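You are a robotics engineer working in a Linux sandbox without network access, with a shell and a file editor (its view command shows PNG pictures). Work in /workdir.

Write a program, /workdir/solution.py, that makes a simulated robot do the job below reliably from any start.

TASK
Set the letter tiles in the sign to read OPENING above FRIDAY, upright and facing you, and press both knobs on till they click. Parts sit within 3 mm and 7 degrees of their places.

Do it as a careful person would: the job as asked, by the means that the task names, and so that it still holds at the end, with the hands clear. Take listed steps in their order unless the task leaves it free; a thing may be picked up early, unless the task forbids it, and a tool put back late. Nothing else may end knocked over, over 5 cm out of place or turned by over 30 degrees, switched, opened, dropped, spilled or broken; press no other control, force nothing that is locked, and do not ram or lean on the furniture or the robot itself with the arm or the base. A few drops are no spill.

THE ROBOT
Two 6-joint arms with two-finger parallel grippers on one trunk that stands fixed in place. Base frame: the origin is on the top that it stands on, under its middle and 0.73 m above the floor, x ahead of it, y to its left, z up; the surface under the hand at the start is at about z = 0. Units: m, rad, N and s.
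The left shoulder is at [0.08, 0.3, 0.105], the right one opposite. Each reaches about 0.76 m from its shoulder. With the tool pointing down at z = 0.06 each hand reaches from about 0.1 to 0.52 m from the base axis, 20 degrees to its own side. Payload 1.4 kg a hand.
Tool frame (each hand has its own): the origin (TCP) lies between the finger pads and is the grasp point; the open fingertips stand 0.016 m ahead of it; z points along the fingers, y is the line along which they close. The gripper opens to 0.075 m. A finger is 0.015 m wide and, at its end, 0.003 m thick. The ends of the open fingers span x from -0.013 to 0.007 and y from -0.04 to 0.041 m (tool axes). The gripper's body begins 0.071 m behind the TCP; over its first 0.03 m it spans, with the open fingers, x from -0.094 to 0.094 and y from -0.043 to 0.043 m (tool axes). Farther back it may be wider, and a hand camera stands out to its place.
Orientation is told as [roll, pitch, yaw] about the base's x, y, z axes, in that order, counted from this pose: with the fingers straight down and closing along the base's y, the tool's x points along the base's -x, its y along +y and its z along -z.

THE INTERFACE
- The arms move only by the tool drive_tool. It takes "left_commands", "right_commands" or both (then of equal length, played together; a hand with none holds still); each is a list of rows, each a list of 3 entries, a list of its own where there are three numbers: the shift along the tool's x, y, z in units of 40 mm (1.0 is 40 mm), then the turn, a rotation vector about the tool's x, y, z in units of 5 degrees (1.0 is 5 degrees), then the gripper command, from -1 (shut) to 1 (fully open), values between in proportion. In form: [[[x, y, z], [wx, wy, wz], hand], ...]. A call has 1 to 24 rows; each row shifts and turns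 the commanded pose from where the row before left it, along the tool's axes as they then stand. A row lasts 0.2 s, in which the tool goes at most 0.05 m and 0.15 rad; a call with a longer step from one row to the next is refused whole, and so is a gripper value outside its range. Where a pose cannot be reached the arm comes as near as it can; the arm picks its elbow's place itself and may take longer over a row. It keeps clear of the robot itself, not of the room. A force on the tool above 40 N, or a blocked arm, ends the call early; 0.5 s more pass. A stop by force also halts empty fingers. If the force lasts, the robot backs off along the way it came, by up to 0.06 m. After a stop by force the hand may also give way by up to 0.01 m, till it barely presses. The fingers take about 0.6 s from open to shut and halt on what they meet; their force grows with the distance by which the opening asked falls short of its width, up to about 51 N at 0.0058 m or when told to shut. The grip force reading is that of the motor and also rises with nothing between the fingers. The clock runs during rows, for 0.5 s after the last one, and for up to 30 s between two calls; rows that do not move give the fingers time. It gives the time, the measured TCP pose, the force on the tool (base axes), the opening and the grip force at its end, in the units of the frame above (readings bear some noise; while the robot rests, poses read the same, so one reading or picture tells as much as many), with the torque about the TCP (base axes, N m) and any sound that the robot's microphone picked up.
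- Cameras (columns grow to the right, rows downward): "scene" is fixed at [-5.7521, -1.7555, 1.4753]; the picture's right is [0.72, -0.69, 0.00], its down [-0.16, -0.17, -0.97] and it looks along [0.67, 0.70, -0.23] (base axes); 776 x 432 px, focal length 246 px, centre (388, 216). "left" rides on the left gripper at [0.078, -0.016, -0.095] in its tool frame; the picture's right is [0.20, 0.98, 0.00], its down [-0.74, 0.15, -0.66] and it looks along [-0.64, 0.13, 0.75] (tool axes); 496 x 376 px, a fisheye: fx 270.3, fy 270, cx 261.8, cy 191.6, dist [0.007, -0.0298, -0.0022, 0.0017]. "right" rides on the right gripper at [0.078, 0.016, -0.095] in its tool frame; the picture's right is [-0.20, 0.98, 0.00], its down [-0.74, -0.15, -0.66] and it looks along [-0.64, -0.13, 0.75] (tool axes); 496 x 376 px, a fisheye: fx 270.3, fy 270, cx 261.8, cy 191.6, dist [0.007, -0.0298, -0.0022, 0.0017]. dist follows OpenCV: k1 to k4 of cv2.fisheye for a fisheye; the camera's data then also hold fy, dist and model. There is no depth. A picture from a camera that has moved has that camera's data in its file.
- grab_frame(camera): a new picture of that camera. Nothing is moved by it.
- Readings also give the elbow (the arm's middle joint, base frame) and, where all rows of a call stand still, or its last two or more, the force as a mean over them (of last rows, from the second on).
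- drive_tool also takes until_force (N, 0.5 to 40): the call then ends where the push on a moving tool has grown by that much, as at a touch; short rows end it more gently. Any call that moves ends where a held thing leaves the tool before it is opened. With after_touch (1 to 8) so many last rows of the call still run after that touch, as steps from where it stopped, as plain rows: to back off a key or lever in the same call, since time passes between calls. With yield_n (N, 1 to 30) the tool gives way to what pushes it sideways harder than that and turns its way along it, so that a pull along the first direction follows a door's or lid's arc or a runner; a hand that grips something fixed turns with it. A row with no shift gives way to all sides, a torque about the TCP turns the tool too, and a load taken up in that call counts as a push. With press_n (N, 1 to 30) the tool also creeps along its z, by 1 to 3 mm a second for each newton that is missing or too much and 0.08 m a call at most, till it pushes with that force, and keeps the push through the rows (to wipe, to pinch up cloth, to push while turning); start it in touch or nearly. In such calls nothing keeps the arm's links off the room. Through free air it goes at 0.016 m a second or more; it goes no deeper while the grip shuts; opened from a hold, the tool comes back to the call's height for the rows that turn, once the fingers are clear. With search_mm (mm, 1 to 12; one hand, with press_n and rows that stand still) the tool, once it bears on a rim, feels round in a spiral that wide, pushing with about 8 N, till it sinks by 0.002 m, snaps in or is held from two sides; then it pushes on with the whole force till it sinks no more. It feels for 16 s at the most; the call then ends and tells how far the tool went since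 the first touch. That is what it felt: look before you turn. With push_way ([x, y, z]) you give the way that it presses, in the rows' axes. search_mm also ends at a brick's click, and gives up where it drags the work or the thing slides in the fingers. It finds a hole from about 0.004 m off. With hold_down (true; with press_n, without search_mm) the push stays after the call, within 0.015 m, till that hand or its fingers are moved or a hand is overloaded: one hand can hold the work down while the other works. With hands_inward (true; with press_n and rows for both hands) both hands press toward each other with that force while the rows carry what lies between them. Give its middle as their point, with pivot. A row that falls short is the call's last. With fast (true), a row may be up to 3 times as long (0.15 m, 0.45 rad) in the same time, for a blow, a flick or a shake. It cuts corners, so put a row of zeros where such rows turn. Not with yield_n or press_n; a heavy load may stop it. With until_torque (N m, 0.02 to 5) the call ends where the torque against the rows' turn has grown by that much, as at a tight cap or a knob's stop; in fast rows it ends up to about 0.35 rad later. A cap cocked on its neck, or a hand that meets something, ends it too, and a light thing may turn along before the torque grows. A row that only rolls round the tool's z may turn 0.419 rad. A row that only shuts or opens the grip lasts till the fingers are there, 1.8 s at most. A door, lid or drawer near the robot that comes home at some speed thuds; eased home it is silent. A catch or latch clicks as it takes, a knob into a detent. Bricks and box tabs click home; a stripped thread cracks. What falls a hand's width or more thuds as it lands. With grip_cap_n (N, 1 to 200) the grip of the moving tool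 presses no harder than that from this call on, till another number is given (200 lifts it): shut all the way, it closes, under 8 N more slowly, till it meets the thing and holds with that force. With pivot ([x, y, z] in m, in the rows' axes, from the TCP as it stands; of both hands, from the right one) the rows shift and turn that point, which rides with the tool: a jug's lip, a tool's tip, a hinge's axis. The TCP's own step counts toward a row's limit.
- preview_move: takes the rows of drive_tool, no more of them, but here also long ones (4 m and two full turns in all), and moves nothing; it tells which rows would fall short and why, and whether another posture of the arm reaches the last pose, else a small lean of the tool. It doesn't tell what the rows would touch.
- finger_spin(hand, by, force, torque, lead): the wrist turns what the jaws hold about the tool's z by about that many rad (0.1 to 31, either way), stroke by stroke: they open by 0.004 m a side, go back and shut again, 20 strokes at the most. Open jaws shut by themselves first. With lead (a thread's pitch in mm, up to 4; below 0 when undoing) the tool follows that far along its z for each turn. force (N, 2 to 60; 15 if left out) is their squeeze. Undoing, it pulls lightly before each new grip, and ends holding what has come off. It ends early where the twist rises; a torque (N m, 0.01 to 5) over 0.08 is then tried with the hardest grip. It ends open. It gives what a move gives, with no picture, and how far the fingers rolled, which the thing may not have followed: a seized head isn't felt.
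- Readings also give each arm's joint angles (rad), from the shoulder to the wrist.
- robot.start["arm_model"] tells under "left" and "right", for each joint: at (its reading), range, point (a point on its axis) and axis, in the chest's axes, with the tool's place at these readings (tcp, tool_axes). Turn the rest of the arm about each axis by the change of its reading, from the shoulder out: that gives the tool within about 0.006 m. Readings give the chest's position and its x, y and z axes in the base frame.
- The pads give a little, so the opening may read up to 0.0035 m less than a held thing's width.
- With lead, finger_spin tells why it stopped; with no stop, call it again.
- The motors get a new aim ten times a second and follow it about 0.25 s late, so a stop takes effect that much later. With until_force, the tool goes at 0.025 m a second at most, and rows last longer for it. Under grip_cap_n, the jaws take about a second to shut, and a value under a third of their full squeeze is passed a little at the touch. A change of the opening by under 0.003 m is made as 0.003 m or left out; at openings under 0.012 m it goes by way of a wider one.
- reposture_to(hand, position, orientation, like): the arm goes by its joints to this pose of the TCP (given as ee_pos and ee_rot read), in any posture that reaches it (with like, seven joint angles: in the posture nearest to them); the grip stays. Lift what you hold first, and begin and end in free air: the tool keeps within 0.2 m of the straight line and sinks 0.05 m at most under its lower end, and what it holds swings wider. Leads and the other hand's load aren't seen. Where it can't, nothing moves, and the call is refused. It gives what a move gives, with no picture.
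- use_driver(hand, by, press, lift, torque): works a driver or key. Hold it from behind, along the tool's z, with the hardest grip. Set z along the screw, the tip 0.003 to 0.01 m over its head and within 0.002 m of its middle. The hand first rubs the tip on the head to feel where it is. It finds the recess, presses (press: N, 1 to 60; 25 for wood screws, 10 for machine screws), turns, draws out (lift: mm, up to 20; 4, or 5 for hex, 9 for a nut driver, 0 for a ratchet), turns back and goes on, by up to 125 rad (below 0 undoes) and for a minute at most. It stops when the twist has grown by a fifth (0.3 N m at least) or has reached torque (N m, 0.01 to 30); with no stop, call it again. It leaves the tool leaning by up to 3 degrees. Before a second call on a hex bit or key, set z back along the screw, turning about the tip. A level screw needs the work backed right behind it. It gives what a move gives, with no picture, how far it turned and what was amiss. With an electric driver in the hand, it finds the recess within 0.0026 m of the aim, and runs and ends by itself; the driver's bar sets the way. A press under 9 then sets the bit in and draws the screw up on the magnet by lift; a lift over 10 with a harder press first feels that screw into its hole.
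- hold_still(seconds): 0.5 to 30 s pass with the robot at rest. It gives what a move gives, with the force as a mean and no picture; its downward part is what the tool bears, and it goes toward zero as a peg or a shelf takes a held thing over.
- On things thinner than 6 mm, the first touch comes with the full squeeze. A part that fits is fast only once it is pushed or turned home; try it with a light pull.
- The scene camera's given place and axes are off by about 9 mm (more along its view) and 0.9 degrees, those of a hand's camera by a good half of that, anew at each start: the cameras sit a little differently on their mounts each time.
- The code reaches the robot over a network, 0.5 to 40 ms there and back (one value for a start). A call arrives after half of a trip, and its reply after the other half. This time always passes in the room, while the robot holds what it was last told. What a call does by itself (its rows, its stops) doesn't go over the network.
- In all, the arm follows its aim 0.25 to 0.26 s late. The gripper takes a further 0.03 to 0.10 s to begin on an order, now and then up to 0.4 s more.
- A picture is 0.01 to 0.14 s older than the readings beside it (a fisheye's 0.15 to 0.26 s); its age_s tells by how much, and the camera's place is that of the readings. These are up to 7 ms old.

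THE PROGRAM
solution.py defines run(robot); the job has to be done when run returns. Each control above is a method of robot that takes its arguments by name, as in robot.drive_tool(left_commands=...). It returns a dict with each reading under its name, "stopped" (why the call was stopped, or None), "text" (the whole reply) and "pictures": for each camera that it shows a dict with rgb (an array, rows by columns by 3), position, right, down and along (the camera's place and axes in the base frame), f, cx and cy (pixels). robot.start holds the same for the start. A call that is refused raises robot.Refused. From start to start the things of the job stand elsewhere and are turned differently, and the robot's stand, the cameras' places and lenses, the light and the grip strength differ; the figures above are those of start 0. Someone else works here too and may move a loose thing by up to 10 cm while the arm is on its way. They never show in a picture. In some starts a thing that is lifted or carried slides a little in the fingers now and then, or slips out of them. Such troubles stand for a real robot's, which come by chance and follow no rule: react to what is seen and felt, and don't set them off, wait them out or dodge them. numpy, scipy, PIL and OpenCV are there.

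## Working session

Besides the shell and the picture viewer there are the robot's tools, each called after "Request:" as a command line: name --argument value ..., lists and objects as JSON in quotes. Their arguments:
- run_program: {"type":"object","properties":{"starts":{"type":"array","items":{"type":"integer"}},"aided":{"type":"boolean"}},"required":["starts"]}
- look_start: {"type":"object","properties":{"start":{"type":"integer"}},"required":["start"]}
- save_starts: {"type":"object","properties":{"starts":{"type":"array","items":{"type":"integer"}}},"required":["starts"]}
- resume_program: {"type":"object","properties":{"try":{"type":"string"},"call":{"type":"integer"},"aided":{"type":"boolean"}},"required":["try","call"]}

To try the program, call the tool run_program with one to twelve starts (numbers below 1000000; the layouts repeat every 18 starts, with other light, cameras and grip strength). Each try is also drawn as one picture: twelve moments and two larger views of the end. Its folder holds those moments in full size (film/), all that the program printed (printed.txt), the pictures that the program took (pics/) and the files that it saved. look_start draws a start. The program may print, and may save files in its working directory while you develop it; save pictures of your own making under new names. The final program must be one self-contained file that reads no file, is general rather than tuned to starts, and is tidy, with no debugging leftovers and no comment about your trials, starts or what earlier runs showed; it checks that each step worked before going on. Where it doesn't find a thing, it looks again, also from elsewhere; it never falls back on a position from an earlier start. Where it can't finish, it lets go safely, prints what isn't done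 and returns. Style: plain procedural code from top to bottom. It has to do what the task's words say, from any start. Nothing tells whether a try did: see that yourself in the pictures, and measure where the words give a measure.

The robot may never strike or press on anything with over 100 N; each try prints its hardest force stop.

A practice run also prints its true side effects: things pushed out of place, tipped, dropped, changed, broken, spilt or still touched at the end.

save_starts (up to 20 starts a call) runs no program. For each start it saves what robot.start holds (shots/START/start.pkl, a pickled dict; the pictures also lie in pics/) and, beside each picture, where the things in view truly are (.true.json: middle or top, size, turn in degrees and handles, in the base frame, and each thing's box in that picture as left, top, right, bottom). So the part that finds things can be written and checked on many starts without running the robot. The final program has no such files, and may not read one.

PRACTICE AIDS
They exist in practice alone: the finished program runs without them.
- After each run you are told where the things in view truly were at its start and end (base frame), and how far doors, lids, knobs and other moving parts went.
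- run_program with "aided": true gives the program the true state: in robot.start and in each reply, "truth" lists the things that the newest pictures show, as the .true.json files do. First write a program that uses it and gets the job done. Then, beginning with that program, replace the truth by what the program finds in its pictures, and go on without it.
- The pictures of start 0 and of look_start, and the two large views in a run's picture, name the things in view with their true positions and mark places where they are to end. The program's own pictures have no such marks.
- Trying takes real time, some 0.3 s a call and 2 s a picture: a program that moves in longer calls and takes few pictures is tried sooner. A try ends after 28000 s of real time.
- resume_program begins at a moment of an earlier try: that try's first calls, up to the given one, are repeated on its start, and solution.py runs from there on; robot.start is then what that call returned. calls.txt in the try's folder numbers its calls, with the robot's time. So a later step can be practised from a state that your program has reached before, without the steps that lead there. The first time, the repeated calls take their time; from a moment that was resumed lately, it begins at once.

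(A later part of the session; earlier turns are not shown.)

```bash
cd /workdir; grep -nE "#" solution.py | grep -vE "^[0-9]+:# -----" | cut -c1-170; echo ----; grep -nE "print\(" solution.py | cut -c1-170; echo ----; grep -niE "\b(trial|earlier run|start [0-9]|layout)\b" solution.py | cut -c1-170; echo ----; tail -75 solution.py
```

```text
22:W = Record()  # all that is known about the robot and the table; run() fills it
104:HOME = np.array([-30, -10, 90, 82, 90, 0]) * DEG  # raised and swung outward
207:# Slots from left to right, back row first. A thing's x points away from the robot.
257:# A tile's origin is the middle of its bottom, and its letter looks along -x.
258:# A knob's origin is the middle of its ball, and its collar lies along -z.
260:TILE_SHADE = [box((-6, 6), (-23, 23), (63, 68), DARK)]  # between the fingers, the top of a tile lies in their shadow
269:# Pictures are turned by half a turn, so that the fingers hang from the top.
273:# How each material looks beside the gripper's body: share, then mean and spread of
274:# log(red / green), log(green / blue) and log(green).
456:# For each arm: offsets of the joints, their sag and their play, the foot's pose, the hand's pose on the wrist,
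457:# and a rest that changes from posture to posture.
863:# By how many degrees each joint trails its command: through friction, through friction under load, through the
864:# weight of the hand and that of a knob (each for a lever of 0.1 m), and otherwise.
1270:# The letters as strokes, and the height of the stripe over them, in millimetres from the middle of a tile's bottom.
1448:NOWHERE = shift(0, 0, 9)  # the pose of a part of which there is no trace
1529:        trials[-1].merit += 0.03  # most likely it still lies as it did
1685:# A tile enters its slot with one corner first. The ways that are tried in turn: which corner (1 is the handier one),
1686:# the tilt in degrees, and in millimetres how far from the slot's end the corner enters and how far off its middle line.
2105:# Where a knob's mouth is aimed in turn, in millimetres from the peg: along the camera's view, which tells least about
2106:# distance, and across it. The hand tends forward as it sinks.
----
1893:    print(f"{tile.name}: from {tile.seat.name} to {seat.name} with the {hand} hand")
1915:    print(f"{tile.name}: straight in {tile.seat.name} with the {hand} hand")
1924:    print(f"{trouble}; trying anew")
1931:        print(further)
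2290:    print(f"{knob.name}: to a better place with the {hand} hand")
2307:            print(f"{knob.name}: to {post.name} with the {hand} hand")
2323:        print(f"{trouble}; trying anew")
2328:            print(trouble)
2454:        print(trouble)
2461:    print("Not done: " + "; ".join(undone) if undone else "The sign is set and both knobs have clicked.")
----
719:        best = max(best, (merit, W.state, W.cov), key=lambda trial: trial[0])
1012:        best = min(best, (cost, step), key=lambda trial: trial[0])
1079:        best = max(best, (margin(goals, best[0]), goals), key=lambda trial: trial[0])
1196:               key=lambda trial: trial.support - 0.002 * trial.strain)
1216:    seen = max(trials, key=lambda trial: trial.support + 0.1 * trial.good)
1253:                    best = max(best, (np.sum(quality - known), hand, q, quality), key=lambda trial: trial[0])
1638:        cost, way = min(trials, key=lambda trial: trial[0])
1676:            best = min(best, (cost + sum(trial[0] for trial in rest) - urge, tile, way[0]), key=lambda trial: trial[0])
1887:    return [seat for _, seat in sorted(ranked, key=lambda trial: trial[0])]
2011:    return min(trials, key=lambda trial: trial[0], default=(math.inf, None))
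2052:               key=lambda trial: trial[0], default=(math.inf, None, None, None))
2091:                best = min(best, (cost, hand, grip, stances[k]), key=lambda trial: trial[0])
----
    near = [tile for tile in W.tiles if is_done(tile) and distance(tile) < 0.11]
    if near:
        tile = min(near, key=distance)
        seat = min((seat for seat in W.seats if not occupant(seat) and seat.fixture != "sign"),
                   key=lambda seat: hop_cost(tile.seat, seat))
        if hop_cost(tile.seat, seat) < math.inf:
            carry_tile(tile, seat)


def free_hands():
    """Put down what a hand still holds after a step that failed: a tile in a free slot, else on the table."""
    for hand in list(SIDE) * 2:
        part = held(hand)
        for seat in spare_seats(hand, part)[:2] if part and part.shape is TILE else []:
            if held(hand):
                attempt(seat_tile, hand, part, seat)
        if held(hand):
            attempt(lay_aside, hand, part)
    if any(map(held, SIDE)):
        raise Trouble("a hand finds no place for what it holds")


def set_tiles():
    """Carry the tiles to their slots, look the sign over, and straighten those that are wedged."""
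    checked = False
    for _ in range(50):
        free_hands()
        for name in sorted(W.doubted):
            attempt(inspect, name)
        tile, seat = next_hop()
        wedged = [tile for tile in W.tiles if is_done(tile) and tile.wedged and tile.eased < 3]
        if tile:
            carry_tile(tile, seat)
        elif wedged:
            wedged[0].eased += 1
            attempt(straighten, wedged[0])
        elif checked:
            return
        checked = not (tile or wedged) and attempt(inspect, "sign")


def set_knobs():
    """Put both knobs on their posts and press them home, the handier one first."""
    def effort(knob):
        return best_mounting(knob, knob.pose)[0] if knob.where == "loose" else -1

    W.costs = {key: cost for key, cost in W.costs.items() if len(key) != 4}
    failures = {knob.name: 0 for knob in W.knobs}
    for _ in range(24):
        free_hands()
        waiting = [knob for knob in W.knobs if not knob.clicked and failures[knob.name] < 4]
        if waiting:
            knob = min(waiting, key=effort)
            failures[knob.name] += not attempt(advance_knob, knob)


def run(robot):
    begin(robot)
    try:
        take_stock()
        for _ in range(4):
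            if not all(knob.clicked for knob in W.knobs):
                clear_sign()
                set_tiles()
                set_knobs()
        set_tiles()
    except Trouble as trouble:
        print(trouble)
    for hand in SIDE:
        attempt(park, hand)
    undone = [f"slot {seat.name} lacks its {seat.letter}" for seat in W.seats
              if seat.fixture == "sign" and not (occupant(seat) and is_done(occupant(seat)))]
    undone += [f"{tile.name} is wedged" for tile in W.tiles if is_done(tile) and tile.wedged]
    undone += [f"{knob.name} is not pressed on" for knob in W.knobs if not knob.clicked]
    print("Not done: " + "; ".join(undone) if undone else "The sign is set and both knobs have clicked.")
```

```bash
cd /workdir; ls runs | tail -5; d=runs/$(ls runs | tail -1); ls $d | head -30; for f in $(find runs/025* runs/026* -name printed.txt 2>/dev/null | sort); do echo "== $f"; tail -2 $f | cut -c1-160; done
```

```text
026_start235
026_start236
026_start237
026_start238
026_start239
calls.txt
film
film.png
pics
printed.txt
solution.py
== runs/025_start216/printed.txt
the second knob: to the right post with the right hand
The sign is set and both knobs have clicked.
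== runs/025_start217/printed.txt
the second knob: to the left post with the left hand
The sign is set and both knobs have clicked.
== runs/025_start218/printed.txt
the second knob: to the right post with the right hand
The sign is set and both knobs have clicked.
== runs/025_start219/printed.txt
the second knob: to the right post with the right hand
The sign is set and both knobs have clicked.
== runs/025_start220/printed.txt
the second knob: to the right post with the right hand
The sign is set and both knobs have clicked.
== runs/025_start221/printed.txt
the second knob: to the right post with the right hand
The sign is set and both knobs have clicked.
== runs/025_start222/printed.txt
the second knob: to the left post with the left hand
The sign is set and both knobs have clicked.
== runs/025_start223/printed.txt
the second knob: to the right post with the right hand
The sign is set and both knobs have clicked.
== runs/025_start224/printed.txt
the second knob: to the right post with the right hand
The sign is set and both knobs have clicked.
== runs/025_start225/printed.txt
the second knob: to the right post with the right hand
The sign is set and both knobs have clicked.
== runs/025_start226/printed.txt
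the second knob: to the right post with the right hand
The sign is set and both knobs have clicked.
== runs/025_start227/printed.txt
the second knob: to the right post with the right hand
The sign is set and both knobs have clicked.
== runs/026_start228/printed.txt
the second knob: to the right post with the right hand
The sign is set and both knobs have clicked.
== runs/026_start229/printed.txt
the second knob: to the right post with the right hand
The sign is set and both knobs have clicked.
== runs/026_start230/printed.txt
the second knob: to the left post with the right hand
The sign is set and both knobs have clicked.
== runs/026_start231/printed.txt
the second knob: to the left post with the left hand
The sign is set and both knobs have clicked.
== runs/026_start232/printed.txt
the second knob: to the right post with the right hand
The sign is set and both knobs have clicked.
== runs/026_start234/printed.txt
the second knob is not found; trying anew
Not done: the second knob is not pressed on
== runs/026_start235/printed.txt
the second knob: to the left post with the left hand
The sign is set and both knobs have clicked.
== runs/026_start236/printed.txt
the second knob: to the right post with the right hand
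The sign is set and both knobs have clicked.
== runs/026_start237/printed.txt
the second knob: to the right post with the right hand
The sign is set and both knobs have clicked.
== runs/026_start238/printed.txt
the second knob: to the right post with the right hand
The sign is set and both knobs have clicked.
== runs/026_start239/printed.txt
the second knob: to the right post with the right hand
The sign is set and both knobs have clicked.
```

```bash
cd /workdir; md5sum solution.py runs/025_*/solution.py runs/026_*/solution.py | awk '{print $1}' | sort | uniq -c; grep -n "" runs/026_start234/printed.txt | tail -22 | cut -c1-150; rm -rf __pycache__
```

```text
     24 efe5b10f272849c41da12561081c5179
12:tile R: from left 2.1 to sign 2.2 with the left hand
13:tile A: from left 1.3 to sign 2.5 with the right hand
14:tile G: from left 2.2 to sign 1.7 with the right hand
15:the first knob: to the left post with the right hand
16:the second knob: to the right post with the right hand
17:the second knob slipped out of the right hand; trying anew
18:the second knob is not found; trying anew
19:the second knob is not found; trying anew
20:the second knob is not found; trying anew
21:the second knob is not found; trying anew
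22:the second knob is not found; trying anew
23:the second knob is not found; trying anew
24:the second knob is not found; trying anew
25:the second knob is not found; trying anew
26:the second knob is not found; trying anew
27:the second knob is not found; trying anew
28:the second knob is not found; trying anew
29:the second knob is not found; trying anew
30:the second knob is not found; trying anew
31:the second knob is not found; trying anew
32:the second knob is not found; trying anew
33:Not done: the second knob is not pressed on
```

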